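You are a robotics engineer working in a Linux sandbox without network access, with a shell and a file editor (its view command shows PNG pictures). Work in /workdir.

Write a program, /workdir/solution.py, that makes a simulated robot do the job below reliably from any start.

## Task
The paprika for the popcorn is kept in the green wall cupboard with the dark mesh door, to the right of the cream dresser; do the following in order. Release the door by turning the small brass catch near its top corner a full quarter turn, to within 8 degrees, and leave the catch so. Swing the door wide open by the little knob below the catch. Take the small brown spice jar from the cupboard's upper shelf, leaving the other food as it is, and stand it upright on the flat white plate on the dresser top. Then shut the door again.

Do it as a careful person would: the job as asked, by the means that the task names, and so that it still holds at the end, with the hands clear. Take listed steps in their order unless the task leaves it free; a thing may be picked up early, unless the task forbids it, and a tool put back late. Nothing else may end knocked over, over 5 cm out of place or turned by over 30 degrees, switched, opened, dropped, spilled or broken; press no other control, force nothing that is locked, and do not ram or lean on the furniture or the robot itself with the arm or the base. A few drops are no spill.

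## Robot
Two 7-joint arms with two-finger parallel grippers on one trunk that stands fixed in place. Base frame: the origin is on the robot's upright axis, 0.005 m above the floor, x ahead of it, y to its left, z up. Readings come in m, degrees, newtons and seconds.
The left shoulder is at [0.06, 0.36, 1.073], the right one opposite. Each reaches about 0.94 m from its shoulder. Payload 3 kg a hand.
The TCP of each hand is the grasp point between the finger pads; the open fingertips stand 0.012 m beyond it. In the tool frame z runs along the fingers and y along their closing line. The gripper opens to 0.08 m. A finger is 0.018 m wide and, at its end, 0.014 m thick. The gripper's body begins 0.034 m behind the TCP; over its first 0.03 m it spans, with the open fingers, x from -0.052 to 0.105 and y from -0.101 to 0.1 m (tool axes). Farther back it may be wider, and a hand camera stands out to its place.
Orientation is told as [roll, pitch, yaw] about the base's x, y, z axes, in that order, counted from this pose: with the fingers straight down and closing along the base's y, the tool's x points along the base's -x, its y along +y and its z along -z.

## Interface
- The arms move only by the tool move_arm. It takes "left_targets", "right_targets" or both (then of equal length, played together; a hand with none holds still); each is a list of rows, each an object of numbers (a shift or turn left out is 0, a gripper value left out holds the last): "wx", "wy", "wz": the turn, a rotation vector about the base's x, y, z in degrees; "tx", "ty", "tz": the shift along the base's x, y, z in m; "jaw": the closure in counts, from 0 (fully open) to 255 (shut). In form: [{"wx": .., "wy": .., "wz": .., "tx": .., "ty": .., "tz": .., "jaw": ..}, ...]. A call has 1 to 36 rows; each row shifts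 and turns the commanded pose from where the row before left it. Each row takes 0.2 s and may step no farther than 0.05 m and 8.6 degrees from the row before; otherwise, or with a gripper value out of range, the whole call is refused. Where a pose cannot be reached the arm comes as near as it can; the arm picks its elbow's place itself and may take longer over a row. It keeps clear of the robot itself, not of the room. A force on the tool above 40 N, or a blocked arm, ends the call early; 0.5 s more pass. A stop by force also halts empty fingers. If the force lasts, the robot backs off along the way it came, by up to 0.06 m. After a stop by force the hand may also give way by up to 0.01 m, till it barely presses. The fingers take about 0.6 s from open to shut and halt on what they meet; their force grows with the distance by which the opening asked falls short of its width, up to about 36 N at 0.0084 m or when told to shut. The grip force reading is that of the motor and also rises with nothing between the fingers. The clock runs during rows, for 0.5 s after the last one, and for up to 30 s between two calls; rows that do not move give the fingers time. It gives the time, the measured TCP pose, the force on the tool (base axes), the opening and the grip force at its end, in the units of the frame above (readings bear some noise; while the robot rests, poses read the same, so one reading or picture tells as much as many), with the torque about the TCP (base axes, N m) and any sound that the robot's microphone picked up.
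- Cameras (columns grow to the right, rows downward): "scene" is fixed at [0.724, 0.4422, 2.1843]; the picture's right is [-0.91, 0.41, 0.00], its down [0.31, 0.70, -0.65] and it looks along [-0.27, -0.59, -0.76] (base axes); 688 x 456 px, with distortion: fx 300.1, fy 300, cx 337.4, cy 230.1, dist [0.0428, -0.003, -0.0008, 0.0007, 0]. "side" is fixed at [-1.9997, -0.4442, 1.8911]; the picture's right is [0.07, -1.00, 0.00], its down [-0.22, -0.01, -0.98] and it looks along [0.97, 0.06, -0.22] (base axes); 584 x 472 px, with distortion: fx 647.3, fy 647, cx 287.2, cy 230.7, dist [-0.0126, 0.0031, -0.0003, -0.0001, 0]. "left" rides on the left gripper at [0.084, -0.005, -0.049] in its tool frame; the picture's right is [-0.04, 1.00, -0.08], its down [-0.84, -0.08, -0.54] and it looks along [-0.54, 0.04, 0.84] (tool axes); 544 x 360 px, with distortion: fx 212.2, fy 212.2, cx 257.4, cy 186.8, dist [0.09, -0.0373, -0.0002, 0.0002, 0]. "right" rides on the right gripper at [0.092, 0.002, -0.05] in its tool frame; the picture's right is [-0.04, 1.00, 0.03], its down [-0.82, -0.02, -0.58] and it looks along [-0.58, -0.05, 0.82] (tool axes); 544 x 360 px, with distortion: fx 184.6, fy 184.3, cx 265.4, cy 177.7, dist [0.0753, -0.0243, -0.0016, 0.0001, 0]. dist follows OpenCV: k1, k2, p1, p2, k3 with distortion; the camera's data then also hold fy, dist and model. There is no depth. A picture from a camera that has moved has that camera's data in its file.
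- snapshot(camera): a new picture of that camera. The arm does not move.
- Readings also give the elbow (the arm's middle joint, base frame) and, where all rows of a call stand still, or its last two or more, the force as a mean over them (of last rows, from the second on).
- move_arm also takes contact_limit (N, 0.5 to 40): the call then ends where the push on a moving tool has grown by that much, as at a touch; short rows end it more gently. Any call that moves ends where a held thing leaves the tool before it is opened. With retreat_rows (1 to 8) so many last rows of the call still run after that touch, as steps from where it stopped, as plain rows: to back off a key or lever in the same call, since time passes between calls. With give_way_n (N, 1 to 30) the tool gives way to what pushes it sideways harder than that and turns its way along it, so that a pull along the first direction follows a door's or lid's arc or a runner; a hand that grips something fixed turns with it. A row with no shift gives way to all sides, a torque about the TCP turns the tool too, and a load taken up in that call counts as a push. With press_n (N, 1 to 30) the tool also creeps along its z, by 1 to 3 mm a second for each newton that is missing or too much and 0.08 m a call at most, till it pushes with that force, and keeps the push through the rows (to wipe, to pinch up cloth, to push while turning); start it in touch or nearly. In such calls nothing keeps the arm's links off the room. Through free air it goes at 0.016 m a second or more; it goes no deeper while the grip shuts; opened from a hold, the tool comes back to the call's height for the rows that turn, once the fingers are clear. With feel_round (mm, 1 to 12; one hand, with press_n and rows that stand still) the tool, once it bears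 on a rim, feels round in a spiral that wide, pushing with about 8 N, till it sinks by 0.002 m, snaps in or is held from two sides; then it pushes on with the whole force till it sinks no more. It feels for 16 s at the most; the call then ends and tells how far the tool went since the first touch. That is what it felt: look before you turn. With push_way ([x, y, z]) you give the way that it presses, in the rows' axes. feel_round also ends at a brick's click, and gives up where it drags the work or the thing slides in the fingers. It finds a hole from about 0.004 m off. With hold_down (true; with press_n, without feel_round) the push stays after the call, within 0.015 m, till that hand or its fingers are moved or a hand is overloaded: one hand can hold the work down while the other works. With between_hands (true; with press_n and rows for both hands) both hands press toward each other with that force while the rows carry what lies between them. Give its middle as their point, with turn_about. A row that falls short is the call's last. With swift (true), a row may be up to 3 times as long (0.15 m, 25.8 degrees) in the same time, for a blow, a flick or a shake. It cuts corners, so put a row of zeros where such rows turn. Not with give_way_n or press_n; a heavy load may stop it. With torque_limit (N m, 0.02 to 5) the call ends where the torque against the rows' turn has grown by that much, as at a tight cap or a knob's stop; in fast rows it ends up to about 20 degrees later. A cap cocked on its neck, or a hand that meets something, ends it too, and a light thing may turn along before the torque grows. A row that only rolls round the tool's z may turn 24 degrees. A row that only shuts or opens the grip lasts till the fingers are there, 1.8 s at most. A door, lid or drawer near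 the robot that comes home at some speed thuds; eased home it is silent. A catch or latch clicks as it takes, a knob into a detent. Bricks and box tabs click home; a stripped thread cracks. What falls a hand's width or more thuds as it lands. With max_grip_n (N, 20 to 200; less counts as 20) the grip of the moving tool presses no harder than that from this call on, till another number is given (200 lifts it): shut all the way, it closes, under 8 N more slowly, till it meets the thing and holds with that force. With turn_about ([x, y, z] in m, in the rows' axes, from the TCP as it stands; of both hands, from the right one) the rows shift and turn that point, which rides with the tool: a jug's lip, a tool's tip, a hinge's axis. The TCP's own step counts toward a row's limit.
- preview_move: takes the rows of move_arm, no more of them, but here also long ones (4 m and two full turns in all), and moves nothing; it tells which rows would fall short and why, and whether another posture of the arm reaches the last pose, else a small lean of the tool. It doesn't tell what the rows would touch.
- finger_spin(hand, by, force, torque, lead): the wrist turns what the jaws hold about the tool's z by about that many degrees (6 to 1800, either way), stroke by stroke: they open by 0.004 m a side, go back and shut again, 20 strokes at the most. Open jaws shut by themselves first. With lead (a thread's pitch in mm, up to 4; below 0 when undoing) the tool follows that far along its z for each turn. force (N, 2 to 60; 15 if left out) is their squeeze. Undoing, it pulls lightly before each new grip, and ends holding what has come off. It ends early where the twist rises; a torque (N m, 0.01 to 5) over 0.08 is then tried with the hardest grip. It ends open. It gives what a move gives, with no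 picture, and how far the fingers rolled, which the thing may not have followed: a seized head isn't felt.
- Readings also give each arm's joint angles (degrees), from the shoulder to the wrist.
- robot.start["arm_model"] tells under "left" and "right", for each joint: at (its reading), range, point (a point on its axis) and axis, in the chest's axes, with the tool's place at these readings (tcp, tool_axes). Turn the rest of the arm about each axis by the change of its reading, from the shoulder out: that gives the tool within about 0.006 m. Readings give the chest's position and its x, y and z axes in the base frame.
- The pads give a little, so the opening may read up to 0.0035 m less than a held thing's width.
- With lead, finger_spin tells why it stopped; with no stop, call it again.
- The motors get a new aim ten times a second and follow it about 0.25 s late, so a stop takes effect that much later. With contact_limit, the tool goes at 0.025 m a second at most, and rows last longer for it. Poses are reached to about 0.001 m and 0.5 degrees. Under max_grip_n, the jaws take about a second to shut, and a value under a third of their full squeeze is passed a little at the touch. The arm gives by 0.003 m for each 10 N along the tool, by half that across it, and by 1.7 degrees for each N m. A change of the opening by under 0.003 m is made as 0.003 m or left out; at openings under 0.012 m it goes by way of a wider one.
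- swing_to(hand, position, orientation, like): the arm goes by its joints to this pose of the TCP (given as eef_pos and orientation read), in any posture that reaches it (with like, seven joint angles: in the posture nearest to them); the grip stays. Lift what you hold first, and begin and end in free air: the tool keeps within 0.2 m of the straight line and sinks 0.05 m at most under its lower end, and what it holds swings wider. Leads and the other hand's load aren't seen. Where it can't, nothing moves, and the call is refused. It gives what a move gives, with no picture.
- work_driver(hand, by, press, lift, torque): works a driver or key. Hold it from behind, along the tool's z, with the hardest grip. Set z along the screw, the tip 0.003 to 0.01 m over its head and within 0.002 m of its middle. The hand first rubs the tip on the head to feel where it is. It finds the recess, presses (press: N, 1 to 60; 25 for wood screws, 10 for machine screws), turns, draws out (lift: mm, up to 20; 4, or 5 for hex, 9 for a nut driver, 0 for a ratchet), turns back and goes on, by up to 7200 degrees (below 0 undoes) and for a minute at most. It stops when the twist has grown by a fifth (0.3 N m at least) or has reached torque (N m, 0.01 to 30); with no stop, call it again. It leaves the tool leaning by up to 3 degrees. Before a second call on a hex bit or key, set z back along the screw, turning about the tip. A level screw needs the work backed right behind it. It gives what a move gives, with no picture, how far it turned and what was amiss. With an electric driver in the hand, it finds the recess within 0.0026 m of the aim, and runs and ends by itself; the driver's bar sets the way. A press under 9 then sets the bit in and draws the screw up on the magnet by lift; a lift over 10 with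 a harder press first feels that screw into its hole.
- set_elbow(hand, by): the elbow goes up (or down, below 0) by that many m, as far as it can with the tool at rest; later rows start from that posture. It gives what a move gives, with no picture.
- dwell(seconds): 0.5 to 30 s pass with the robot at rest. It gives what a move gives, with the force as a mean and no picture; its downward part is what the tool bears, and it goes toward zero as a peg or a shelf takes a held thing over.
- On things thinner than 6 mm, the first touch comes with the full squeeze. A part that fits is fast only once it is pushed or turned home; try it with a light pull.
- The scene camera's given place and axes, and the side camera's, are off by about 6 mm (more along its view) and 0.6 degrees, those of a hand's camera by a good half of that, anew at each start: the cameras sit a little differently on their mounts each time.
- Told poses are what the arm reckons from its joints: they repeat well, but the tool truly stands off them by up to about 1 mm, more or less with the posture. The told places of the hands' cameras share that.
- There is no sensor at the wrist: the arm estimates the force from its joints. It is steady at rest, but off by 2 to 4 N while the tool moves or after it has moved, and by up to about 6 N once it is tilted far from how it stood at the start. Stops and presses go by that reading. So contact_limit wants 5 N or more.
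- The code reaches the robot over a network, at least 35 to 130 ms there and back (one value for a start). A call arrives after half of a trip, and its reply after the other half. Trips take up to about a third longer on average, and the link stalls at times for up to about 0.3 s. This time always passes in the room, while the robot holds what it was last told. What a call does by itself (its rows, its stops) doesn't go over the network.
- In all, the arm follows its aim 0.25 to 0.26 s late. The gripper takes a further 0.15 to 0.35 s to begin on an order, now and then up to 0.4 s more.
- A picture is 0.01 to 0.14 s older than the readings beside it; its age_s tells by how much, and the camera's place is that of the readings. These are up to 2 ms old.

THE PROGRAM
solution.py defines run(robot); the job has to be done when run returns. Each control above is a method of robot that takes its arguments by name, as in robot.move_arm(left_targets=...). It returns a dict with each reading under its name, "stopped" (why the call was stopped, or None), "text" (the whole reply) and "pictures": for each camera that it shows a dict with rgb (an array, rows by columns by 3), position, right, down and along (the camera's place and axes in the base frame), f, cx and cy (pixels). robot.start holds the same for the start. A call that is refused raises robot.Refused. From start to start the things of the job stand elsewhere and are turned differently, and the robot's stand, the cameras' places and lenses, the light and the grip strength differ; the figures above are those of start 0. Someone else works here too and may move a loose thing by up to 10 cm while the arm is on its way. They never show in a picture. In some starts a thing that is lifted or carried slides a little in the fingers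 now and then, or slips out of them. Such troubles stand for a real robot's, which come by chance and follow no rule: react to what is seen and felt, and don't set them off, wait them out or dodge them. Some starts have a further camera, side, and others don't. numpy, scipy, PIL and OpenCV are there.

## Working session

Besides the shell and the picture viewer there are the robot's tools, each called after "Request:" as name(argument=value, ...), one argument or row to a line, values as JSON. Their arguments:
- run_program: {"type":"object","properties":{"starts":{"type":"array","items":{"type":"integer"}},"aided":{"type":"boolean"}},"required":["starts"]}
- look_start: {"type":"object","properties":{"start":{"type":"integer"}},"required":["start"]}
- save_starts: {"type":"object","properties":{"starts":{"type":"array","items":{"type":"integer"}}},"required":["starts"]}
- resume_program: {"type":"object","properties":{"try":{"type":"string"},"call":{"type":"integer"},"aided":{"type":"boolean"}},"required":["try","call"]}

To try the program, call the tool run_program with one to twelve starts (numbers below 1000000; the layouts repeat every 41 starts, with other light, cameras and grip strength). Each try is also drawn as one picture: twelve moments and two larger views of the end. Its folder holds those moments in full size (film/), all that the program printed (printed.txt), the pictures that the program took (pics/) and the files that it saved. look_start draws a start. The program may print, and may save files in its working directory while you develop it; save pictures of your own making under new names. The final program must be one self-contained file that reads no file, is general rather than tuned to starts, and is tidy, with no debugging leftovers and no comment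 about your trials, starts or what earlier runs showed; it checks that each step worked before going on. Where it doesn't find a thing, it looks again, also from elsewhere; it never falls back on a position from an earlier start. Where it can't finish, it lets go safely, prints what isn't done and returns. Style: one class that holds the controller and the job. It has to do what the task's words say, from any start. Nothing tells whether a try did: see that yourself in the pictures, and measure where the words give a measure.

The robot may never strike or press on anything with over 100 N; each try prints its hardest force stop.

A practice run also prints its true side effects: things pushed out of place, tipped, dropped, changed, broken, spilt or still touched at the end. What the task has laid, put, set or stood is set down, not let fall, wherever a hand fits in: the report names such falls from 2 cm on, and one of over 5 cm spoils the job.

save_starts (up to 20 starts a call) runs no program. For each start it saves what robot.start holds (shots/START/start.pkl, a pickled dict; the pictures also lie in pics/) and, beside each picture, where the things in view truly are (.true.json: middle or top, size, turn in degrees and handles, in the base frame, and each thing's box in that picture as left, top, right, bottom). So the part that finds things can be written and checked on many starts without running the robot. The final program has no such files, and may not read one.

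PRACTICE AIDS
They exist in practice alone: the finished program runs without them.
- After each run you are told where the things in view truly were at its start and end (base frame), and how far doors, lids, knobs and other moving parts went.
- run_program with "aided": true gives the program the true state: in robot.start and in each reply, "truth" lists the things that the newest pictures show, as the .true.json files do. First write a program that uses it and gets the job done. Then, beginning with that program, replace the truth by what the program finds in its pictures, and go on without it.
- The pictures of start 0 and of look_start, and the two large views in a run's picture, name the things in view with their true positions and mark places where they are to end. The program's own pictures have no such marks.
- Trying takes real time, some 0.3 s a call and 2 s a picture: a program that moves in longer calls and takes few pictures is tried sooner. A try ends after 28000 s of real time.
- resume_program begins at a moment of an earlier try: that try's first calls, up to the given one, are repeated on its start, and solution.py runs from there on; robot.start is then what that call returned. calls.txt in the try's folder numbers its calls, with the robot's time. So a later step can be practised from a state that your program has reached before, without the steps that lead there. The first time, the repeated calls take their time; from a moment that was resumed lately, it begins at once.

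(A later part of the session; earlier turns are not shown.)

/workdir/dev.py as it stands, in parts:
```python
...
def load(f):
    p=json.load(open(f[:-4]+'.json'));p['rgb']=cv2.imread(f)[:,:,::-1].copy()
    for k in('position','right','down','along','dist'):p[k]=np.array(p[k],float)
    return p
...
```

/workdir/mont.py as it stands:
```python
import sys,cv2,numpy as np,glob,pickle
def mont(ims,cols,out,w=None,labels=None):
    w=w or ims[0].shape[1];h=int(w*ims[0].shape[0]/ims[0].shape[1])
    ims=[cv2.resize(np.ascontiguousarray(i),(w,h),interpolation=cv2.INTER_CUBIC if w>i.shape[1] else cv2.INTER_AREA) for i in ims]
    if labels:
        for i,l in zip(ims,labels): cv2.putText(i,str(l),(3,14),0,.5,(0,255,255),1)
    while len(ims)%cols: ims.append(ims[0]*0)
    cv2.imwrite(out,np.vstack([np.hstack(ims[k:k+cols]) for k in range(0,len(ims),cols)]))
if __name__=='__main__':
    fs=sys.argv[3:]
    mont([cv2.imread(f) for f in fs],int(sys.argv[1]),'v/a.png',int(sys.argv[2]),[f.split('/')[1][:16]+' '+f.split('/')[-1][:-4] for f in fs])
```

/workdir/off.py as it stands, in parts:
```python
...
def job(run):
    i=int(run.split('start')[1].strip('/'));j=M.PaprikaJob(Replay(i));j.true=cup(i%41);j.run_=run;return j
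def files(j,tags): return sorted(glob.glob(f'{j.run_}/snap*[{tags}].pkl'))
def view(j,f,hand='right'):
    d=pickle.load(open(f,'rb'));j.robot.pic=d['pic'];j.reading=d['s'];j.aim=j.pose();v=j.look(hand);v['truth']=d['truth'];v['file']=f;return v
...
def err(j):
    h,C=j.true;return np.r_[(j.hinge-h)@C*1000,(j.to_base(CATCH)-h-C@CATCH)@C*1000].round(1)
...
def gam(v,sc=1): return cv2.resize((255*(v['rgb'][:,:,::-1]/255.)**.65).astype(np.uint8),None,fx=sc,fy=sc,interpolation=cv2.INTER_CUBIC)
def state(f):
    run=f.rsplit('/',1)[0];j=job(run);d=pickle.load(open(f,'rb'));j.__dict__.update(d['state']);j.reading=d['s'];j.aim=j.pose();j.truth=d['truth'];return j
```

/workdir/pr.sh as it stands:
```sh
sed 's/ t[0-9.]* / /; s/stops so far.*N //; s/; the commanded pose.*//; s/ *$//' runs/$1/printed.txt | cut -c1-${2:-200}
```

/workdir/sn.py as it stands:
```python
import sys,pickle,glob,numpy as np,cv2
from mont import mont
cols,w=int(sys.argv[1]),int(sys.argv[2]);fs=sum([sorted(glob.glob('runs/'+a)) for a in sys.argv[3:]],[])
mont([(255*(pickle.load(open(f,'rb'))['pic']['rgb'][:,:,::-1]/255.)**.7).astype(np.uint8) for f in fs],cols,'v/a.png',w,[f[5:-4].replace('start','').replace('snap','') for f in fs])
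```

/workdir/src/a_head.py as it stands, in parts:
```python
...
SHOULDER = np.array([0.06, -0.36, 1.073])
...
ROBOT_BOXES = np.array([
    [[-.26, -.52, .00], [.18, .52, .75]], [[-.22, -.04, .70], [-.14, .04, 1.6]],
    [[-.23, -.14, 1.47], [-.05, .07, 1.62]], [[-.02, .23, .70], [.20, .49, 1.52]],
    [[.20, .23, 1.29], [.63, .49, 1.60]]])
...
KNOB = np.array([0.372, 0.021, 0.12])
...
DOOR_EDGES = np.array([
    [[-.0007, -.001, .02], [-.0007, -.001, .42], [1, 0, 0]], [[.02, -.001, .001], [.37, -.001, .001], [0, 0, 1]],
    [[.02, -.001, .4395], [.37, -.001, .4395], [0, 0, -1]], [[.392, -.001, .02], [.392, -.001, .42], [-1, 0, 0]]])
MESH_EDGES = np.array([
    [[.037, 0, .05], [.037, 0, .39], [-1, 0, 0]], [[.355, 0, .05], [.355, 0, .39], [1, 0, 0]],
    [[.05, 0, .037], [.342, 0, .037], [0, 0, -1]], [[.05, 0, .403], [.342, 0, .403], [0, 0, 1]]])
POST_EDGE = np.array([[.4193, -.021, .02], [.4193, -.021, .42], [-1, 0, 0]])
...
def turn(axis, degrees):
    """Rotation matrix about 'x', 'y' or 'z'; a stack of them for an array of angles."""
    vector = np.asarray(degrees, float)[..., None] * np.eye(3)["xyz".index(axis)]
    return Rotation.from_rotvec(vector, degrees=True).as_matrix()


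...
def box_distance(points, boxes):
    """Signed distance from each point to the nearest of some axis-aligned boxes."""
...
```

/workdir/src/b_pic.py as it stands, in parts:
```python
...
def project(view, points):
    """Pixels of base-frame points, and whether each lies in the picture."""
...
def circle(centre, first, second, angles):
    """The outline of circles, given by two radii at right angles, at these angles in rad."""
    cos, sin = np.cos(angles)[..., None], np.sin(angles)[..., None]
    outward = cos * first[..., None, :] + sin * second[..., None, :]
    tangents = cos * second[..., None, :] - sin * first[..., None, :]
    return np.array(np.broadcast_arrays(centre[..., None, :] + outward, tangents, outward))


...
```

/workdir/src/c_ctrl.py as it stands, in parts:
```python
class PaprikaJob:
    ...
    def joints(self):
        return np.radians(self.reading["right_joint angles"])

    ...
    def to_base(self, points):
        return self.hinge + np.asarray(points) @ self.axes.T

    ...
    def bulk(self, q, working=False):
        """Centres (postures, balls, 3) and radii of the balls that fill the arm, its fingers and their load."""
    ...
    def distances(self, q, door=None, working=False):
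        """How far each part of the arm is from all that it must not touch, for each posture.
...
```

```bash
cd /workdir && sh pr.sh 030_start130 190 | grep -vE 'move_ \[2[0-9]\]|set_e' | sed -n '1,75p'; sh pr.sh 030_start101 330 | grep -B2 -A2 blocked
```

```text
  1 move_ [6] p[0.2507,-0.5294,1.3062] q[-58,-50,8,125,6,104,-51] F[-2.3,-1.4,0.2] T[0.17,-0.29,0.01] g0.08 [-0.0, 0.0]
spot_door 0.88
fit_cupboard 1.00 [ 0.3389 -0.7356  1.2077] [-0.0009 -0.0005 -0.0001 -3.171   0.6833 -3.8071]
  4 move_ [7] p[0.4686,-0.4919,1.4998] q[-34,-45,16,128,-77,37,-94] F[1,2.3,1.0] T[-0.02,-0.05,-0.04] g0.08 [-0.0, 0.0]
fit_cupboard 0.99 [ 0.339  -0.7401  1.2065] [-0.1744 -0.9818  4.4075 -5.9276  0.9816 -4.2579]
  6 move_ [3] p[0.4681,-0.4922,1.4998] q[-34,-46,16,128,-78,37,-94] F[0,2,0.0] T[-0.09,-0.09,0.09] g0.0304 [-0.0, 0.0]
find_way 1.6
  9 move_ [6] p[0.7206,-0.6264,1.5057] q[-50,36,76,62,-129,95,-15] F[1.2,2.2,1.2] T[-0.09,-0.08,0.07] g0.0304 [-0.0, 0.0]
fit_cupboard 0.98 [ 0.3405 -0.7397  1.2089] [-1.9332 -3.0066  3.6266 -5.4802  1.3537 -3.3931]
catch_angle [-3.    0.94]
  11 move_ [6,12] p[0.7296,-0.6746,1.5092] q[-47,40,72,53,-131,88,-18] F[0.8,3.1,1.2] T[-0.06,-0.1,0.13] g0.0304 [-0.0, 0.0]
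  12 move_ [3] p[0.729,-0.6757,1.5064] q[-47,40,72,53,-130,89,-18] F[-2.6,3.5,-0.8] T[0.35,-0.11,0.05] g0.0082 [0.1, 0.0]
  14 move_ [3] p[0.7416,-0.6742,1.5196] q[-32,44,60,35,-130,85,-113] F[0.6,1.3,-0.1] T[-0.08,-0.19,0.05] g0.03 [90.0, 0.0]
  15 move_ [3] p[0.7368,-0.6246,1.5226] q[-36,36,61,49,-125,89,-110] F[1.1,2.7,1.2] T[0.06,-0.21,0.03] g0.03 [90.0, 0.0]
fit_cupboard 0.95 [ 0.3409 -0.7403  1.2085] [-0.9499 -2.7317  4.1458 -5.3691 -1.5726 -4.4596]
catch_angle [89.    0.86]
  17 move_ [3] p[0.7368,-0.6244,1.5218] q[-37,36,61,49,-125,89,-110] F[0.7,2.3,0.5] T[0.05,-0.19,0.09] g0.055 [90.0, 0.0]
find_way 2.6
  21 move_ [5] p[0.4383,-0.5477,1.6691] q[-139,-69,37,78,3,66,39] F[0.5,3,1.5] T[-0.02,-0.05,0.33] g0.055 [90.0, 0.0]
  22 move_ [14] p[0.6895,-0.642,1.3502] q[-129,-61,74,96,40,38,60] F[1.8,1.9,0.3] T[-0.1,-0.09,-0.04] g0.055 [90.0, 0.0]
door_angle [0.5 0.3] 0.0
find_way 1.0
  24 move_ [36] p[0.5576,-0.3087,1.3712] q[-76,-74,64,120,-34,53,-67] F[0.8,1.3,0.2] T[-0.1,-0.11,0.18] g0.055 [90.0, 0.0]
  25 move_ [4] p[0.5162,-0.259,1.3943] q[-68,-77,63,124,-46,55,-89] F[0.8,1.2,0.2] T[-0.07,-0.12,0.18] g0.055 [90.0, 0.0]
  27 move_ [1] p[0.5142,-0.2547,1.3967] q[-65,-72,64,124,-53,58,-87] F[0.3,2.6,0.5] T[0.15,-0.04,0.25] g0.055 [90.0, 0.0]
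  28 move_ [1] p[0.5142,-0.2548,1.3967] q[-65,-72,64,124,-53,58,-87] F[0,2.5,0.4] T[0.13,-0.04,0.27] g0.055 [90.0, 0.0]
door_angle [2.   0.87] 0.0
  30 move_ [3] p[0.5142,-0.2548,1.3968] q[-65,-72,64,124,-53,58,-87] F[0,2.4,0.5] T[0.13,-0.04,0.27] g0.055 [90.0, 0.0]
find_way 0.9
  31 move_ [36] p[0.6838,-0.5296,1.3203] q[-109,-57,73,108,15,34,34] F[1.1,1.8,-0.9] T[-0.22,-0.11,-0.14] g0.055 [90.0, 0.0]
  32 move_ [5] p[0.6882,-0.5694,1.3295] q[-115,-57,74,106,24,32,47] F[1.4,0.7,-0.7] T[-0.26,-0.09,-0.04] g0.055 [90.0, 0.0]
  33 move_ [7] p[0.6833,-0.6322,1.3469] q[-123,-55,76,103,36,26,66] F[0.5,1,-1.8] T[-0.23,-0.18,0.02] g0.055 [90.0, 0.0]
door_angle [-1.    0.35] 2.0
find_way 0.9
  36 move_ [36] p[0.6113,-0.369,1.3311] q[-85,-66,68,116,-21,48,-34] F[1.3,1.5,-0.3] T[-0.06,-0.15,-0.01] g0.055 [90.0, 0.0]
  37 move_ [9] p[0.5522,-0.2971,1.3682] q[-72,-70,65,121,-41,55,-68] F[0,0.8,1.0] T[0,-0.09,0.16] g0.055 [90.0, 0.0]
  38 move_ [4] p[0.5137,-0.255,1.3965] q[-66,-74,64,124,-51,57,-88] F[1.8,1.5,0.5] T[-0.02,-0.14,0.14] g0.055 [90.0, 0.0]
  40 move_ [1] p[0.5137,-0.2561,1.3966] q[-64,-71,64,124,-54,58,-86] F[-0.1,2.1,0.7] T[0.1,-0.09,0.19] g0.055 [90.0, 0.0]
door_angle [2.   0.88] 2.0
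  42 move_ [3] p[0.5136,-0.256,1.3965] q[-64,-71,64,124,-54,58,-86] F[-0.1,1.9,0.9] T[0.1,-0.08,0.19] g0.055 [90.0, 0.0]
find_way 0.9
  43 move_ [36] p[0.6837,-0.5276,1.3185] q[-109,-57,73,108,15,34,34] F[-0.2,1.6,0.6] T[-0.03,-0.05,0.07] g0.055 [90.0, 0.0]
  44 move_ [5] p[0.6876,-0.5677,1.3283] q[-114,-56,74,106,23,31,48] F[2.1,1.7,-0.6] T[-0.17,0.03,-0.29] g0.055 [90.0, 0.0]
  45 move_ [7] p[0.6844,-0.6304,1.3464] q[-122,-54,76,103,34,26,68] F[1.4,1.8,0.8] T[-0.14,-0.01,-0.14] g0.055 [90.0, 0.0]
door_angle [-1.    0.33] 2.0
find_way 0.9
  48 move_ [36] p[0.6149,-0.3686,1.335] q[-85,-67,68,117,-22,46,-34] F[2.3,0.8,0.4] T[-0.04,-0.24,-0.08] g0.055 [90.0, 0.0]
  49 move_ [9] p[0.5552,-0.2961,1.372] q[-73,-71,65,121,-41,53,-69] F[2.6,1.2,0.7] T[-0.06,-0.05,-0.09] g0.055 [90.0, 0.0]
  50 move_ [4] p[0.5135,-0.2549,1.396] q[-66,-74,64,124,-51,57,-88] F[2.7,2.8,0.6] T[0.03,-0.27,-0.06] g0.055 [90.0, 0.0]
  52 move_ [1] p[0.514,-0.2549,1.397] q[-67,-76,63,124,-48,55,-90] F[-0.2,1.7,0.9] T[0.07,0.1,0.32] g0.055 [90.0, 0.0]
door_angle [2.   0.88] 2.0
  54 move_ [3] p[0.514,-0.2555,1.3969] q[-67,-76,63,124,-48,55,-90] F[0.6,2.9,-0.1] T[0.09,0,0.21] g0.055 [90.0, 0.0]
find_way 0.8
  55 move_ [36] p[0.6828,-0.5269,1.3223] q[-111,-63,72,108,22,35,28] F[0.9,1.9,-0.3] T[-0.25,-0.1,0.05] g0.055 [90.0, 0.0]
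  56 move_ [6] p[0.6876,-0.5747,1.332] q[-117,-60,73,105,32,32,44] F[1.7,2,-0.1] T[-0.18,-0.1,-0.09] g0.055 [90.0, 0.0]
  57 move_ [7] p[0.6837,-0.6324,1.3466] q[-124,-59,74,103,44,28,62] F[0.8,1.8,-0.6] T[-0.19,-0.03,0.02] g0.055 [90.0, 0.0]
door_angle [-1.    0.34] 2.0
find_way 1.0
  59 move_ [36] p[0.6064,-0.3706,1.3282] q[-85,-68,68,116,-17,50,-36] F[2.2,0.4,-0.3] T[-0.05,-0.16,-0.08] g0.055 [90.0, 0.0]
  60 move_ [9] p[0.5479,-0.3001,1.3655] q[-73,-72,65,121,-37,55,-70] F[1.2,2.5,0.7] T[0.05,-0.09,-0.01] g0.055 [90.0, 0.0]
  61 move_ [4] p[0.5125,-0.2572,1.3957] q[-66,-75,63,124,-49,56,-90] F[1,1.8,-0.1] T[0.03,-0.14,0.2] g0.055 [90.0, 0.0]
  63 move_ [1] p[0.5143,-0.2547,1.3964] q[-62,-67,65,123,-58,62,-84] F[1.3,1.1,0.3] T[0.05,-0.18,0.21] g0.055 [90.0, 0.0]
  64 move_ [1] p[0.5144,-0.2547,1.3964] q[-62,-67,65,123,-58,62,-84] F[1.2,1,0.3] T[0.04,-0.18,0.22] g0.055 [90.0, 0.0]
door_angle [2.   0.87] 2.0
  66 move_ [3] p[0.5144,-0.2547,1.3964] q[-62,-67,65,123,-58,62,-84] F[1.3,1,0.2] T[0.03,-0.18,0.22] g0.055 [90.0, 0.0]
find_way 1.1
  67 move_ [36] p[0.6782,-0.5295,1.3195] q[-108,-54,73,107,10,38,41] F[0.5,1.1,-0.2] T[-0.21,-0.03,-0.1] g0.055 [90.0, 0.0]
  68 move_ [4] p[0.6835,-0.5605,1.3276] q[-112,-54,74,106,16,34,52] F[0.9,1.5,-0.2] T[-0.22,-0.12,0.03] g0.055 [90.0, 0.0]
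  69 move_ [8] p[0.6804,-0.629,1.3488] q[-121,-54,76,104,28,27,72] F[0.8,2.3,-0.6] T[-0.18,-0.02,-0.07] g0.055 [90.0, 0.0]
  71 move_ [1] p[0.6834,-0.6304,1.3459] q[-126,-65,73,102,49,31,61] F[1,2.9,-0.1] T[-0.25,-0.18,-0.04] g0.055 [90.0, 0.0]
door_angle [-1.    0.31] 2.0
find_way 0.9
  73 move_ [36] p[0.6087,-0.3655,1.3434] q[-88,-74,66,117,-13,46,-40] F[1.2,2,0.4] T[0.01,-0.21,0.04] g0.055 [90.0, 0.0]
  74 move_ [10] p[0.5499,-0.2925,1.3746] q[-76,-78,64,122,-33,51,-75] F[1.4,1.3,-0.3] T[-0.01,-0.17,0.07] g0.055 [90.0, 0.0]
  75 move_ [3] p[0.5156,-0.2564,1.3955] q[-69,-80,62,124,-43,52,-92] F[1.1,1.3,0.9] T[0.01,-0.05,0.18] g0.055 [90.0, 0.0]
  106 move_ [24] p[0.3304,-0.1418,0.8296] q[37,16,17,142,-42,68,-70] F[-1,0.9,1.7] T[0.06,-0.08,-0.21] g0.055 [90.0, 105.0]
  107 move_ [24] p[0.2148,-0.0844,0.876] q[24,2,30,148,12,64,-95] F[0.4,0.4,2.0] T[0.15,-0.01,-0.09] g0.055 [90.0, 105.0]
  108 move_ [24] p[-0.0045,-0.2452,1.0021] q[45,4,51,153,13,119,-126] F[-0.5,1.7,-0.6] T[-0.03,-0.06,-0.01] g0.055 [90.0, 105.0] stops so far: 1 stopped in row 22 (right hand): the arm was blocked (arm near the robot's body)
find_way 3.4
  109 move_ [21] p[0.2751,-0.1893,1.1669] q[15,-40,30,137,-8,102,-75] F[-0.1,0.5,1.8] T[0.15,0.09,0.02] g0.055 [90.0, 105.0] stops so far: 1
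```

```bash
cd /workdir && export OMP_NUM_THREADS=1 OPENBLAS_NUM_THREADS=1 && ls runs/030_start130 | tr '\n' ' '; sh pr.sh 030_start130 190 | grep -E 'door_angle|,12\]|,18\]|g0.02' | tail -32; python sn.py 2 680 '030_start130/snap0[45]A.pkl' '027_start89/snap0[45]A.pkl'; grep -h door_angle runs/02[3-7]*/printed.txt runs/030_start[189][0279]*/printed.txt | awk '{print $(NF-1)}' | tr -d ']' | sort -n | tr '\n' ' '
```

```text
calls.txt film film.png log.pkl pics printed.txt snap00V.pkl snap01V.pkl snap02C.pkl snap03C.pkl snap04A.pkl snap05A.pkl snap06A.pkl snap07A.pkl snap08A.pkl snap09A.pkl snap10A.pkl snap11A.pkl snap12A.pkl snap13A.pkl snap14A.pkl snap15A.pkl snap16A.pkl snap17A.pkl snap18A.pkl snap19A.pkl snap20A.pkl snap21A.pkl snap22A.pkl snap23A.pkl snap24A.pkl snap25A.pkl snap26A.pkl snap27A.pkl solution.py   99 move_ [14,18] p[0.7081,-0.6725,1.3262] q[-136,-68,78,94,-6,33,-11] F[2.9,0.8,-1.7] T[-0.2,-0.04,-0.2] g0.0254 [90.0, 0.0] stopped in row 9 (right hand): the force on the tool changed by
door_angle [0.2  0.59] 1.8
door_angle [-0.1   0.57] 1.8
  106 move_ [7,12] p[0.7074,-0.6728,1.3284] q[-136,-68,78,94,-7,32,-12] F[1.8,2.3,0.2] T[0.05,-0.04,0.09] g0.0546 [90.0, 0.0]
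  107 move_ [3] p[0.7078,-0.6729,1.3261] q[-136,-68,78,94,-7,32,-12] F[0.1,2.9,-1.9] T[0.13,0.03,0.13] g0.0254 [90.0, -0.0]
  108 move_ [2] p[0.7047,-0.6589,1.3262] q[-133,-68,78,97,-7,29,-11] F[2.8,0.3,-2.6] T[0.24,-0.1,0.08] g0.0254 [90.0, 2.2]
  109 move_ [14,18] p[0.7081,-0.6738,1.3264] q[-136,-68,79,93,-7,34,-11] F[2.1,2.4,0.5] T[0.05,-0.15,0.03] g0.0254 [90.0, 0.0] stopped in row 10 (right hand): the force on the tool changed b
door_angle [-0.1   0.54] 1.6
door_angle [0.2  0.66] 1.6
  116 move_ [6,12] p[0.7067,-0.6741,1.3283] q[-136,-68,78,94,-7,32,-8] F[1.6,4.5,0.0] T[0,0.05,0.0] g0.0546 [90.0, 0.0]
  117 move_ [3] p[0.7072,-0.6741,1.3264] q[-136,-68,78,94,-7,32,-8] F[1.3,2.9,-2.9] T[0.07,-0.02,-0.01] g0.0254 [90.0, -0.0]
  118 move_ [2] p[0.7045,-0.6594,1.326] q[-133,-68,78,97,-8,30,-8] F[1.6,0.1,-3.9] T[-0.03,-0.15,0.3] g0.0254 [90.0, 2.3]
  119 move_ [14,18] p[0.7083,-0.6748,1.3263] q[-136,-68,79,93,-8,34,-8] F[0.3,2.1,0.9] T[0.02,-0.11,0.17] g0.0254 [90.0, 0.0] stopped in row 10 (right hand): the force on the tool changed by
door_angle [-0.1   0.66] 1.5
door_angle [0.5  0.59] 1.5
  126 move_ [6,12] p[0.7077,-0.6753,1.3293] q[-136,-67,79,93,-9,33,-9] F[0.8,2.7,1.2] T[0.01,0,0.1] g0.0546 [90.0, 0.0]
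  127 move_ [3] p[0.7082,-0.6755,1.3262] q[-136,-67,79,93,-9,33,-9] F[-0.7,4,-4.9] T[0.19,0.04,0.06] g0.0254 [90.0, -0.0]
  128 move_ [2] p[0.7051,-0.6597,1.3265] q[-133,-67,78,96,-9,30,-9] F[1.3,-0.6,-8.4] T[0.23,-0.15,0.03] g0.0254 [90.0, 2.5]
  129 move_ [14,18] p[0.7083,-0.6755,1.3264] q[-137,-67,79,92,-9,35,-9] F[-0.1,2.7,-2.0] T[-0.16,-0.17,0.01] g0.0254 [90.0, -0.0] stopped in row 10 (right hand): the force on the tool change
door_angle [-0.1   0.62] 1.4
door_angle [0.2  0.58] 1.4
  136 move_ [6,12] p[0.7078,-0.6757,1.3285] q[-136,-67,79,92,-10,34,-9] F[0.6,3.4,0.1] T[-0.03,-0.11,0.11] g0.0546 [90.0, 0.0]
  137 move_ [3] p[0.7085,-0.6767,1.3263] q[-136,-67,79,92,-10,34,-9] F[0.3,0.6,-6.8] T[0.06,-0.04,0.09] g0.0254 [90.0, 0.0]
  138 move_ [2] p[0.7053,-0.6599,1.326] q[-133,-67,78,96,-11,31,-9] F[1.3,0.8,-8.7] T[-0.06,-0.28,0.1] g0.0254 [90.0, 2.6]
  139 move_ [14,18] p[0.709,-0.6773,1.3264] q[-137,-67,80,91,-10,36,-9] F[0.4,1.7,-2.3] T[0.25,-0.11,0.11] g0.0254 [90.0, 0.0] stopped in row 11 (right hand): the force on the tool changed b
door_angle [0.2  0.63] 1.1
door_angle [0.5  0.54] 1.1
  146 move_ [6,12] p[0.7087,-0.6766,1.3276] q[-137,-66,80,91,-12,37,-11] F[0.9,2,-0.1] T[-0.18,-0.16,-0.01] g0.0546 [90.0, 0.0]
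  147 move_ [3] p[0.709,-0.6776,1.3261] q[-137,-66,80,91,-12,37,-11] F[0.1,1.9,-2.2] T[0.12,-0.26,0.22] g0.0256 [90.0, -0.0]
  148 move_ [2] p[0.7051,-0.6589,1.3262] q[-133,-66,79,95,-13,33,-11] F[2.1,2.1,-3.7] T[0.09,-0.15,-0.11] g0.0256 [90.0, 2.9]
  149 move_ [14,18] p[0.7091,-0.6777,1.3265] q[-138,-66,81,90,-12,38,-11] F[0.3,3.7,0.0] T[0.08,-0.13,0.06] g0.0256 [90.0, -0.0] stopped in row 11 (right hand): the force on the tool changed
door_angle [0.2  0.58] 1.0
0.48 0.59 0.61 0.64 0.64 0.64 0.65 0.66 0.67 0.68 0.68 0.69 0.69 0.69 0.71 0.71 0.72 0.72 0.73 0.73 0.74 0.75 0.75 0.76 0.76 0.76 0.77 0.77 0.77 0.78 0.78 0.78 0.78 0.78 0.79 0.79 0.79 0.79 0.8 0.8 0.8 0.8 0.8 0.81 0.81 0.81 0.81 0.81 0.81 0.82 0.82 0.82 0.82 0.82 0.82 0.82 0.82 0.83 0.83 0.84 0.84 0.84 0.85 0.85 0.85 0.85 0.86 0.86 0.86 0.87 0.87 0.87 0.87 0.88 0.89 0.89 0.89 0.9 0.9 0.9 0.91 0.91 0.91 0.91 0.91 0.91 0.92 0.92 0.92 0.92 0.92 0.92 0.92 0.93 0.93 0.93 0.93 0.93 0.93 0.94 0.94 0.94 0.94 0.94 0.94 0.94 0.94 0.95 0.95 0.95 0.95 0.95 
```

View /workdir/v/a.png

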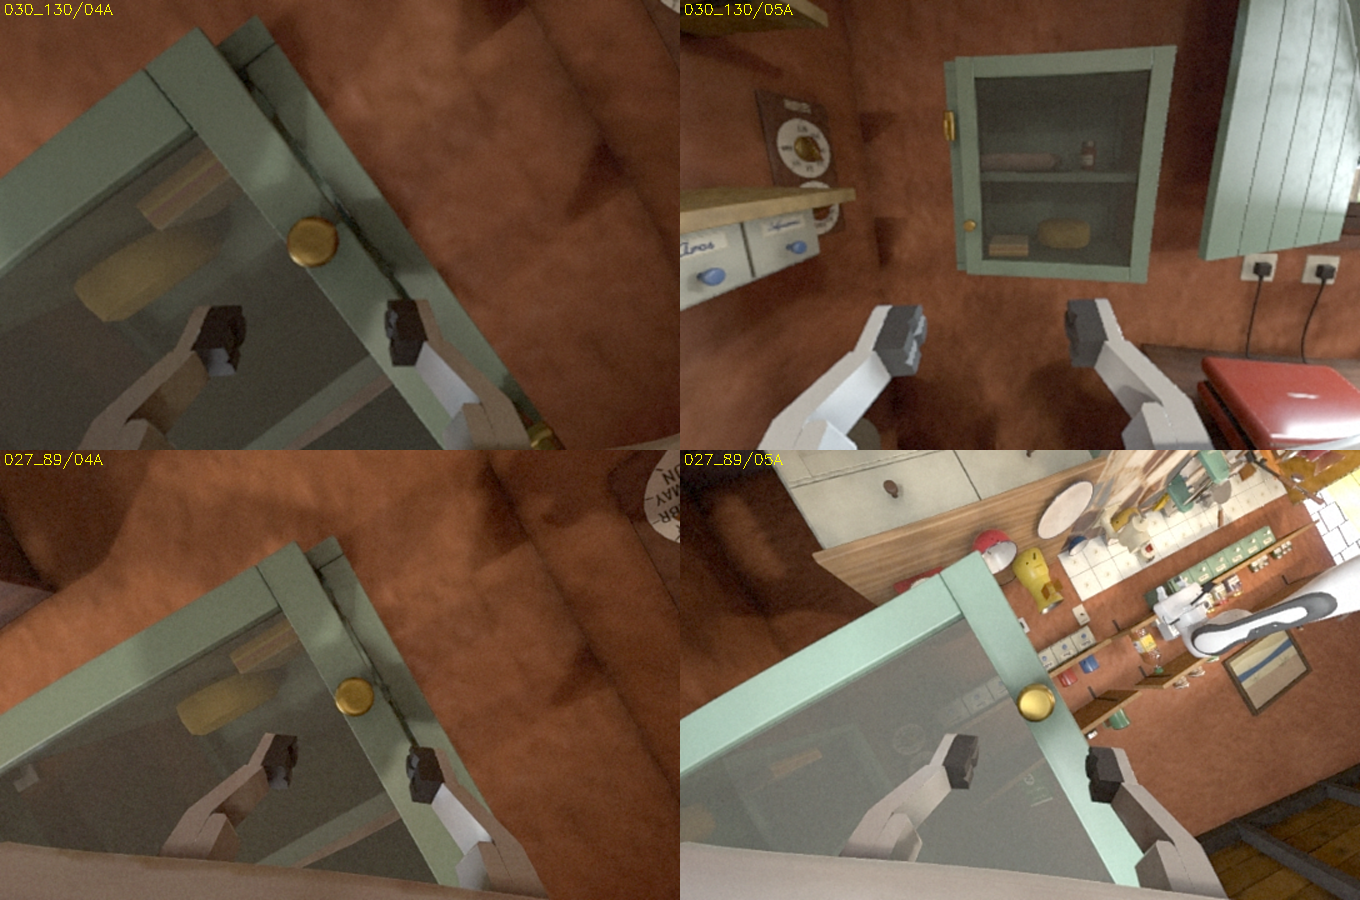

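```bash
cd /workdir && export OMP_NUM_THREADS=1 OPENBLAS_NUM_THREADS=1 && cat > q22.py <<'E'
from off import *
np.set_printoptions(precision=1,suppress=True,linewidth=200)
for r in sorted(glob.glob('runs/02[3567]*')+glob.glob('runs/030*')):
    f=sorted(glob.glob(r+'/snap*A.pkl'))
    if not f: continue
    j=state(f[0]);k=state(f[-1]);d=pickle.load(open(f[0],'rb'));print(r,err(j),err(k),k.mount*1000,round(d['pic']['f']))
j=state('runs/030_start130/snap04A.pkl');out=[]
for f in files(j,'VCA')[:6]:
    v=view(j,f);im=gam(v,1.6)
    for a,b,_ in (*DOOR_EDGES,POST_EDGE,*MESH_EDGES):
        px,seen=project(v,j.to_base(np.linspace(a,b,25)))
        for p in px[seen]: cv2.circle(im,((p+.5)*1.6-.5).round().astype(int).tolist(),1,(0,0,255),-1)
    px,seen=project(v,j.to_base(KNOB+.013*turn('y',np.arange(0,360,30))[:,:,0]))
    for p in px[seen]: cv2.circle(im,((p+.5)*1.6-.5).round().astype(int).tolist(),1,(255,0,0),-1)
    out.append(im)
cv2.imwrite('v/a.png',np.vstack([np.hstack(out[k:k+2]) for k in(0,2,4)]))
E
python q22.py
```

```text
runs/023_start10 [ 0.8  1.9 -0.2  0.8  1.  -0.2] [0.2 1.7 0.4 0.2 0.8 0.4] [ 4.   1.5  3.7 -1.6  3.6  0.3] 157
runs/023_start17 [ 0.1  3.6 -0.9  0.1  2.1 -0.9] [ 0.5  3.8 -0.1  0.6  1.1 -0.1] [-0.1  1.5  5.6  2.1 -3.8  0.7] 174
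runs/023_start18 [ 0.4  2.   0.2  0.5 -0.6  0.2] [ 0.1  1.1 -0.4  0.1 -0.4 -0.4] [-1.7 -1.8 -1.9 -2.3  1.9  2.3] 172
runs/023_start6 [ 1.4  1.2  0.1  1.5 -0.6  0.1] [ 0.8  0.8 -0.7  0.9 -0.2 -0.7] [ 0.4 -2.3 -0.3 -5.7  3.8  4.1] 189
runs/023_start60 [ 1.9  2.2  1.   2.  -0.9  1. ] [ 1.4  1.8  0.6  1.5 -0.7  0.6] [-0.5 -0.3  1.4 -2.4  0.6  7. ] 135
runs/023_start7 [-0.8  2.4  0.4 -0.6 -0.3  0.4] [-0.7  1.7  0.2 -0.6  0.1  0.2] [ 1.1  7.  -1.6 -1.5  0.   0.5] 129
runs/025_start1 [-0.2 -0.1  0.3 -0.2 -1.1  0.3] [-0.  -0.2  0.3  0.  -1.1  0.3] [ 2.7 -1.7 -1.   3.6  1.6  1. ] 169
runs/025_start51 [ 0.9  1.4  1.2  1.  -1.4  1.2] [ 0.9  0.4 -0.   0.9 -0.8 -0. ] [-2.2  0.4 -2.2 -5.1  6.7  3.1] 173
runs/025_start54 [ 0.   0.1  1.8  0.2 -3.   1.8] [-0.5 -0.2 -1.  -0.5 -1.4 -1. ] [ 0.2  0.2  2.7 -4.6 -2.9 -3.3] 189
runs/025_start60 [ 1.8  2.6  1.1  2.  -0.3  1.1] [ 1.2  1.6  0.7  1.3 -0.2  0.7] [-0.4  0.2  1.3 -2.1  0.1  6.8] 135
runs/025_start7 [-0.5  2.6 -0.1 -0.4  0.5 -0.1] [-0.5  1.8  0.1 -0.5  0.4  0.1] [ 0.8  7.3 -1.9 -1.5  0.2  0.5] 129
runs/026_start0 [ 0.9  1.8  1.   1.  -0.5  1. ] [ 0.3  1.5  0.3  0.4 -0.1  0.3] [ 0.7 -1.1 -2.4 -3.8 -1.9 -0.9] 185
runs/026_start1 [-0.3 -0.1 -0.1 -0.2 -1.1 -0.1] [-0.1 -0.4  0.2 -0.1 -1.4  0.2] [ 2.8 -1.6 -0.8  3.9  1.8  0.6] 169
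runs/026_start19 [ 0.6  2.1  0.3  0.7 -0.1  0.3] [0.6 2.1 0.2 0.7 0.1 0.2] [-2.2  3.8  5.7  1.4  8.4  2.6] 164
runs/026_start2 [ 0.1 -0.1  0.7  0.2 -1.   0.7] [-0.7  1.1 -0.5 -0.6  0.4 -0.5] [-1.  -1.2 -0.2  1.3  6.5 -2.2] 157
runs/026_start4 [ 0.6 -0.4  1.6  0.7 -2.1  1.6] [-0.2 -1.8 -0.  -0.2 -0.8 -0. ] [ 2.6 -1.4 -3.3 -7.4  0.2  0.4] 187
runs/027_start100 [-0.1  2.3 -0.6 -0.   0.4 -0.6] [ 0.2  2.2 -0.3  0.3  0.3 -0.3] [ 0.8  3.6 -0.8  5.   1.5 -1. ] 160
runs/027_start88 [ 1.1  3.3 -0.2  1.2  1.1 -0.2] [ 0.7  3.4 -0.8  0.8  1.1 -0.8] [ 0.8  1.5 -4.4  0.9 -1.1 -1.1] 213
runs/027_start89 [ 0.1 -0.1  0.3  0.2 -1.9  0.3] [-0.  -0.6 -1.  -0.  -0.6 -1. ] [ 2.3 -2.4 -3.  -2.3  7.7  0.3] 159
runs/027_start92 [ 1.5  0.2  0.   1.6 -1.9  0. ] [ 1.   0.3 -0.3  1.1 -1.9 -0.3] [-0.3  2.2 -2.2 -2.5  4.2 -0.7] 186
runs/027_start94 [ 1.7  0.2 -0.5  1.8 -0.7 -0.5] [ 1.4  0.2 -0.8  1.5 -0.7 -0.8] [-2.7  2.5  0.9 -2.1  2.3 -1.1] 180
runs/027_start97 [ 0.1  1.6  0.5  0.2 -0.6  0.5] [ 0.1  1.1 -0.1  0.1 -0.1 -0.1] [1.  3.1 0.4 2.6 1.1 0.9] 168
runs/030_start101 [1.3 2.3 0.2 1.4 0.5 0.2] [0.9 2.2 0.3 1.  0.1 0.3] [ 1.2 -0.7 -0.8 -2.9  1.6  0. ] 175
runs/030_start129 [ 1.5  3.3 -1.2  1.7 -1.2 -1.2] [ 1.1  2.7 -1.4  1.3 -1.2 -1.4] [-0.  -0.7 -3.4 -4.3 -0.5  0.5] 147
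runs/030_start130 [ 0.7 -1.4  2.5  0.9 -4.4  2.5] [ 0.7 -1.4  2.5  0.9 -4.4  2.5] [-0.9 -2.7  4.1 -5.4 -1.6 -4.5] 210
runs/030_start87 [ 1.3  1.9 -0.   1.4 -0.7 -0. ] [ 0.9  2.1 -0.2  1.1 -0.7 -0.2] [-3.8  1.1 -0.4  0.9  2.8 -3. ] 198
runs/030_start90 [0.8 0.1 0.6 0.8 0.5 0.6] [ 0.5 -0.6  0.2  0.4  0.8  0.2] [ 6.1  2.9  4.9 -0.9 -1.  -1.2] 135
runs/030_start97 [0.3 2.  0.  0.4 0.1 0. ] [ 0.   1.6 -0.1  0.1  0.2 -0.1] [ 0.5  3.2 -0.1  2.6  2.2  1. ] 168
runs/030_start99 [ 0.2  1.3 -0.3  0.2 -0.2 -0.3] [-0.   1.1 -0.4  0.1 -0.1 -0.4] [ 0.5 -0.3 -4.9 -4.4  3.5 -7.1] 197
```

View /workdir/v/a.png

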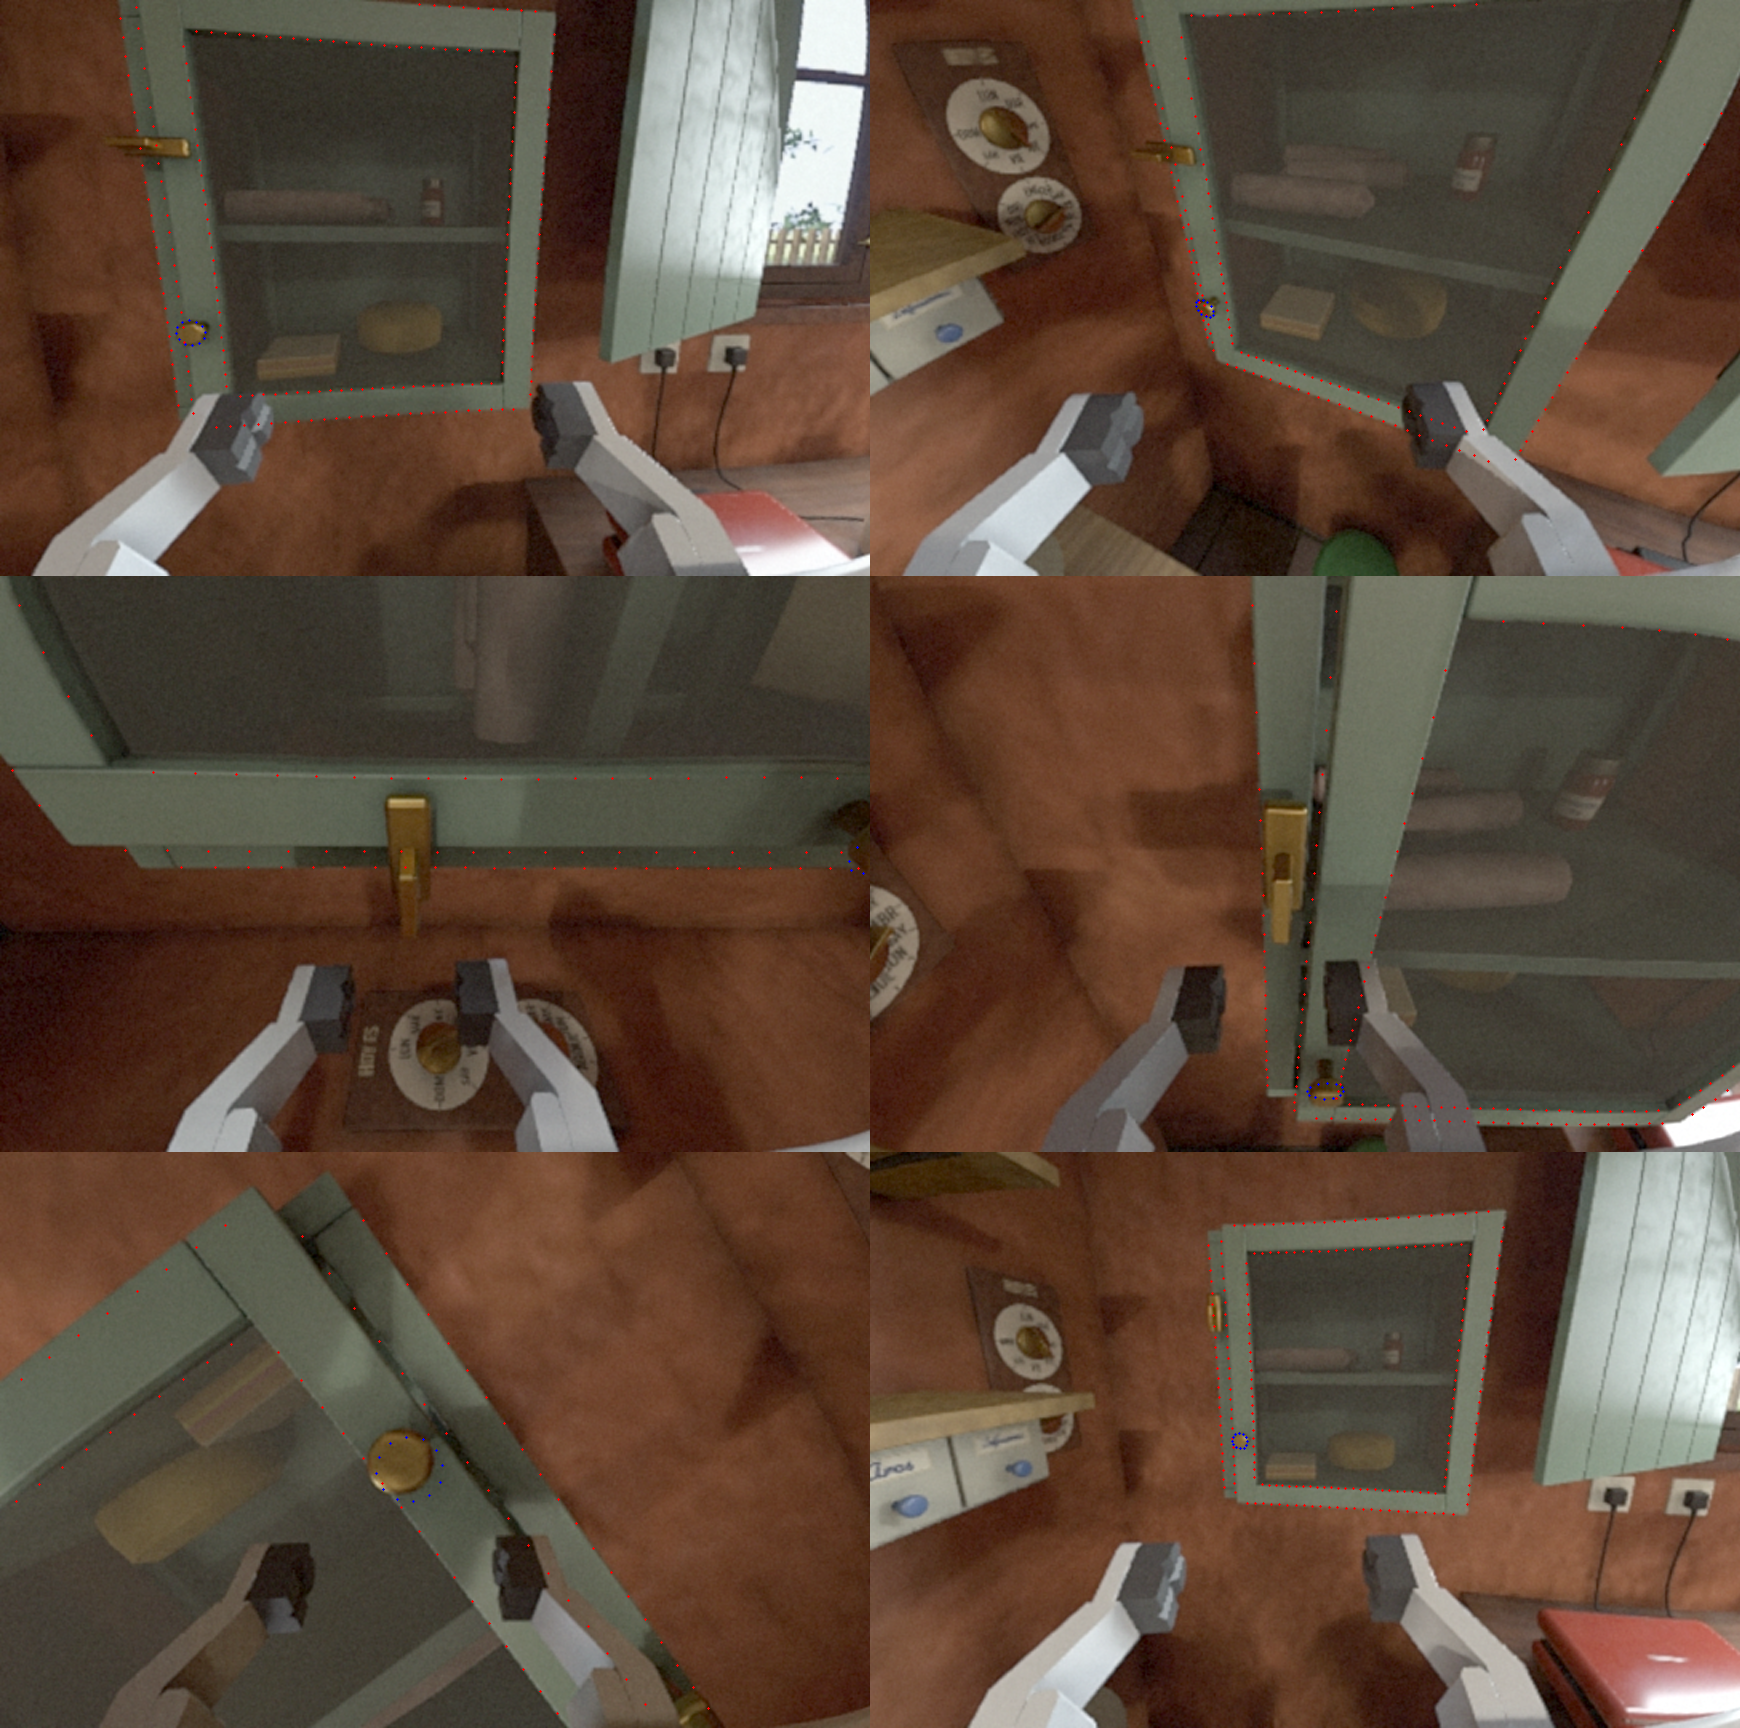

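```bash
cd /workdir && export OMP_NUM_THREADS=1 OPENBLAS_NUM_THREADS=1 && grep -h -E 'move_ \[[0-9]+,18\]' runs/02[3567]*/printed.txt runs/030*/printed.txt | sed 's/.* F\[/F[/; s/ T\[[^]]*\]//; s/(right hand).*tool got//; s/stops so far[^s]*//' | tr '\n' ';' | cut -c1-2600; echo; cat > q23.py <<'E'
from off import *
np.set_printoptions(precision=3,suppress=True,linewidth=200)
j=job('start19');rows=[]
for r in sorted(glob.glob('runs/0[123]*/log.pkl')):
    for n,k,a in pickle.load(open(r,'rb')):
        j.reading=a;q=j.joints();P,rad=j.bulk(q);P=P[0];fr=np.r_[j.ball_frame,[7]*10];m=fr>=4
        d=j.distances(q)[0];col=np.linalg.norm(P[m]-np.c_[np.tile(SHOULDER[:2],(m.sum(),1)),np.clip(P[m,2],.74,1.07)],axis=1)-rad[m]
        rows.append((col.min(),d[len(P)],(box_distance(P[m],ROBOT_BOXES)-rad[m]).min(),r[5:-8],a['right_eef_pos'],np.round(a['right_joint angles']).tolist(),(a['stopped'] or '')[:60]))
for key in(0,1):
    for x in sorted(rows,key=lambda x:x[key])[:7]: print(np.array(x[:3]),*x[3:])
    print()
for x in rows:
    if 'block' in x[-1]: print(np.array(x[:3]),*x[3:])
E
python q23.py
```

```text
F[3.7,3.1,-3.3] g0.0255 [90.0, -0.0] heard: click stopped in row 14 ;F[2.5,2.8,0.3] g0.0254 [90.0, -0.0] heard: click stopped in row 14 ;F[1,5.9,-1.4] g0.0255 [90.0, -0.0] heard: click stopped in row 14 ;F[-2.2,4.9,-0.7] g0.0255 [90.0, -0.0] heard: click stopped in row 14 ;F[-1.4,1.7,1.6] g0.0254 [90.0, -0.0] heard: click stopped in row 14 ;F[-1.4,4.9,0.8] g0.0254 [90.0, -0.0] heard: click stopped in row 14 ;F[-1.5,5,-2.6] g0.0254 [90.0, -0.0] heard: click stopped in row 14 ;F[-5.9,2.7,-2.1] g0.0255 [90.0, -0.0] heard: click stopped in row 14 ;F[6.2,0.7,2.5] g0.0255 [90.0, 0.0] heard: click stopped in row 14 ;F[-2.9,-0.5,-3.6] g0.0254 [90.0, -0.0] heard: click stopped in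 row 14 ;F[-0.1,5.3,1.3] g0.0254 [90.0, -0.0] heard: click stopped in row 14 ;F[-0.6,4.5,-1.8] g0.0255 [90.0, -0.0] heard: click stopped in row 14 ;F[-2.4,4.1,2.9] g0.0254 [90.0, -0.0] heard: click stopped in row 14 ;F[3,3.7,-1.7] g0.0254 [90.0, -0.0] heard: click stopped in row 14 ;F[-2.4,4,2.0] g0.0254 [90.0, -0.0] heard: click stopped in row 14 ;F[-5.7,-3,3.0] g0.0254 [90.0, 0.0] heard: click stopped in row 14 ;F[-1.7,-0.5,-0.4] g0.0254 [90.0, -0.0] heard: click stopped in row 14 ;F[0,19.2,-8.1] g0.0258 [90.0, -0.0] heard: click;F[0.4,1.8,-0.4] g0.0253 [90.0, -0.0] heard: click stopped in row 14 ;F[-3,1.4,-1.3] g0.0255 [90.0, -0.0] heard: click stopped in row 14 ;F[-6,-2.2,-1.5] g0.0255 [90.0, -0.0] heard: click stopped in row 14 ;F[-1,6.5,-0.9] g0.0253 [90.0, -0.0] heard: click st at 40 N stopped in row 14 ;F[-1.6,1.8,0.6] g0.0254 [90.0, -0.0] heard: click stopped in row 14 ;F[-0.8,2.4,0.2] g0.0255 [90.0, -0.0] heard: click stopped in row 14 ;F[2.9,0.8,-1.7] g0.0254 [90.0, 0.0] stopped in row 9 ;F[2.1,2.4,0.5] g0.0254 [90.0, 0.0] stopped in row 10 ;F[0.3,2.1,0.9] g0.0254 [90.0, 0.0] stopped in row 10 ;F[-0.1,2.7,-2.0] g0.0254 [90.0, -0.0] stopped in row 10 ;F[0.4,1.7,-2.3] g0.0254 [90.0, 0.0] stopped in row 11 ;F[0.3,3.7,0.0] g0.0256 [90.0, -0.0] stopped in row 11 ;F[-1.3,4.9,0.5] g0.0255 [90.0, -0.0] heard: click stopped in row 14 ;F[1.4,4.5,1.9] g0.0255 [90.0, -0.0] heard: click stopped in row 14 ;F[-2.3,6.5,-1.0] g0.0255 [90.0, -0.0] heard: click stopped in row 14 ;F[2.2,2,4.7] g0.0256 [90.0, -0.0] heard: click stopped in row 14 ;

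[0.107 0.056 0.036] 030_start101 [-0.0045, -0.2452, 1.0021] [45.0, 4.0, 51.0, 153.0, 13.0, 119.0, -126.0] stopped in row 22 (right hand): the arm was blocked (arm nea
[0.117 0.06  0.081] 023_start6 [0.1857, -0.4356, 0.9354] [69.0, 28.0, -51.0, 156.0, -15.0, 100.0, -129.0] 
[0.118 0.061 0.08 ] 023_start6 [0.1855, -0.4363, 0.9351] [88.0, 46.0, -62.0, 157.0, -5.0, 96.0, -146.0] 
[0.129 0.062 0.101] 026_start19 [0.0746, -0.2046, 0.9705] [36.0, -14.0, 47.0, 155.0, 6.0, 103.0, -96.0] 
[0.135 0.075 0.098] 026_start19 [0.0783, -0.1914, 1.0414] [41.0, -35.0, 37.0, 153.0, 11.0, 111.0, -116.0] 
[0.135 0.062 0.073] 026_start19 [0.0782, -0.1915, 1.0411] [26.0, -43.0, 51.0, 152.0, 14.0, 114.0, -126.0] 
[0.14  0.039 0.057] 022_start4 [-0.0038, -0.2158, 1.1014] [47.0, 30.0, 44.0, 152.0, 25.0, 149.0, 55.0] 

[0.407 0.025 0.483] 021_start5 [0.4652, -0.8944, 1.46] [18.0, 54.0, -118.0, 86.0, 79.0, 59.0, -208.0] 
[0.407 0.025 0.483] 021_start5 [0.4649, -0.8936, 1.4588] [18.0, 54.0, -118.0, 86.0, 78.0, 60.0, -207.0] 
[0.408 0.026 0.494] 021_start5 [0.4631, -0.9021, 1.4621] [16.0, 56.0, -118.0, 86.0, 79.0, 58.0, -205.0] 
[0.408 0.026 0.493] 021_start5 [0.4639, -0.9014, 1.4628] [16.0, 56.0, -118.0, 86.0, 79.0, 58.0, -205.0] 
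[0.409 0.026 0.496] 021_start5 [0.4624, -0.9056, 1.4646] [15.0, 56.0, -117.0, 85.0, 80.0, 57.0, -205.0] 
[0.408 0.026 0.493] 021_start5 [0.4634, -0.902, 1.462] [16.0, 56.0, -118.0, 86.0, 79.0, 58.0, -205.0] 
[0.409 0.026 0.496] 021_start5 [0.4626, -0.9055, 1.4646] [15.0, 56.0, -117.0, 85.0, 80.0, 57.0, -205.0] 

[0.431 0.066 0.555] 020_start18 [0.2779, -1.0436, 1.482] [-28.0, 71.0, -130.0, 59.0, 71.0, 70.0, -152.0] stopped in row 5 (right hand): the arm was blocked (forearm 
[0.107 0.056 0.036] 030_start101 [-0.0045, -0.2452, 1.0021] [45.0, 4.0, 51.0, 153.0, 13.0, 119.0, -126.0] stopped in row 22 (right hand): the arm was blocked (arm nea
```

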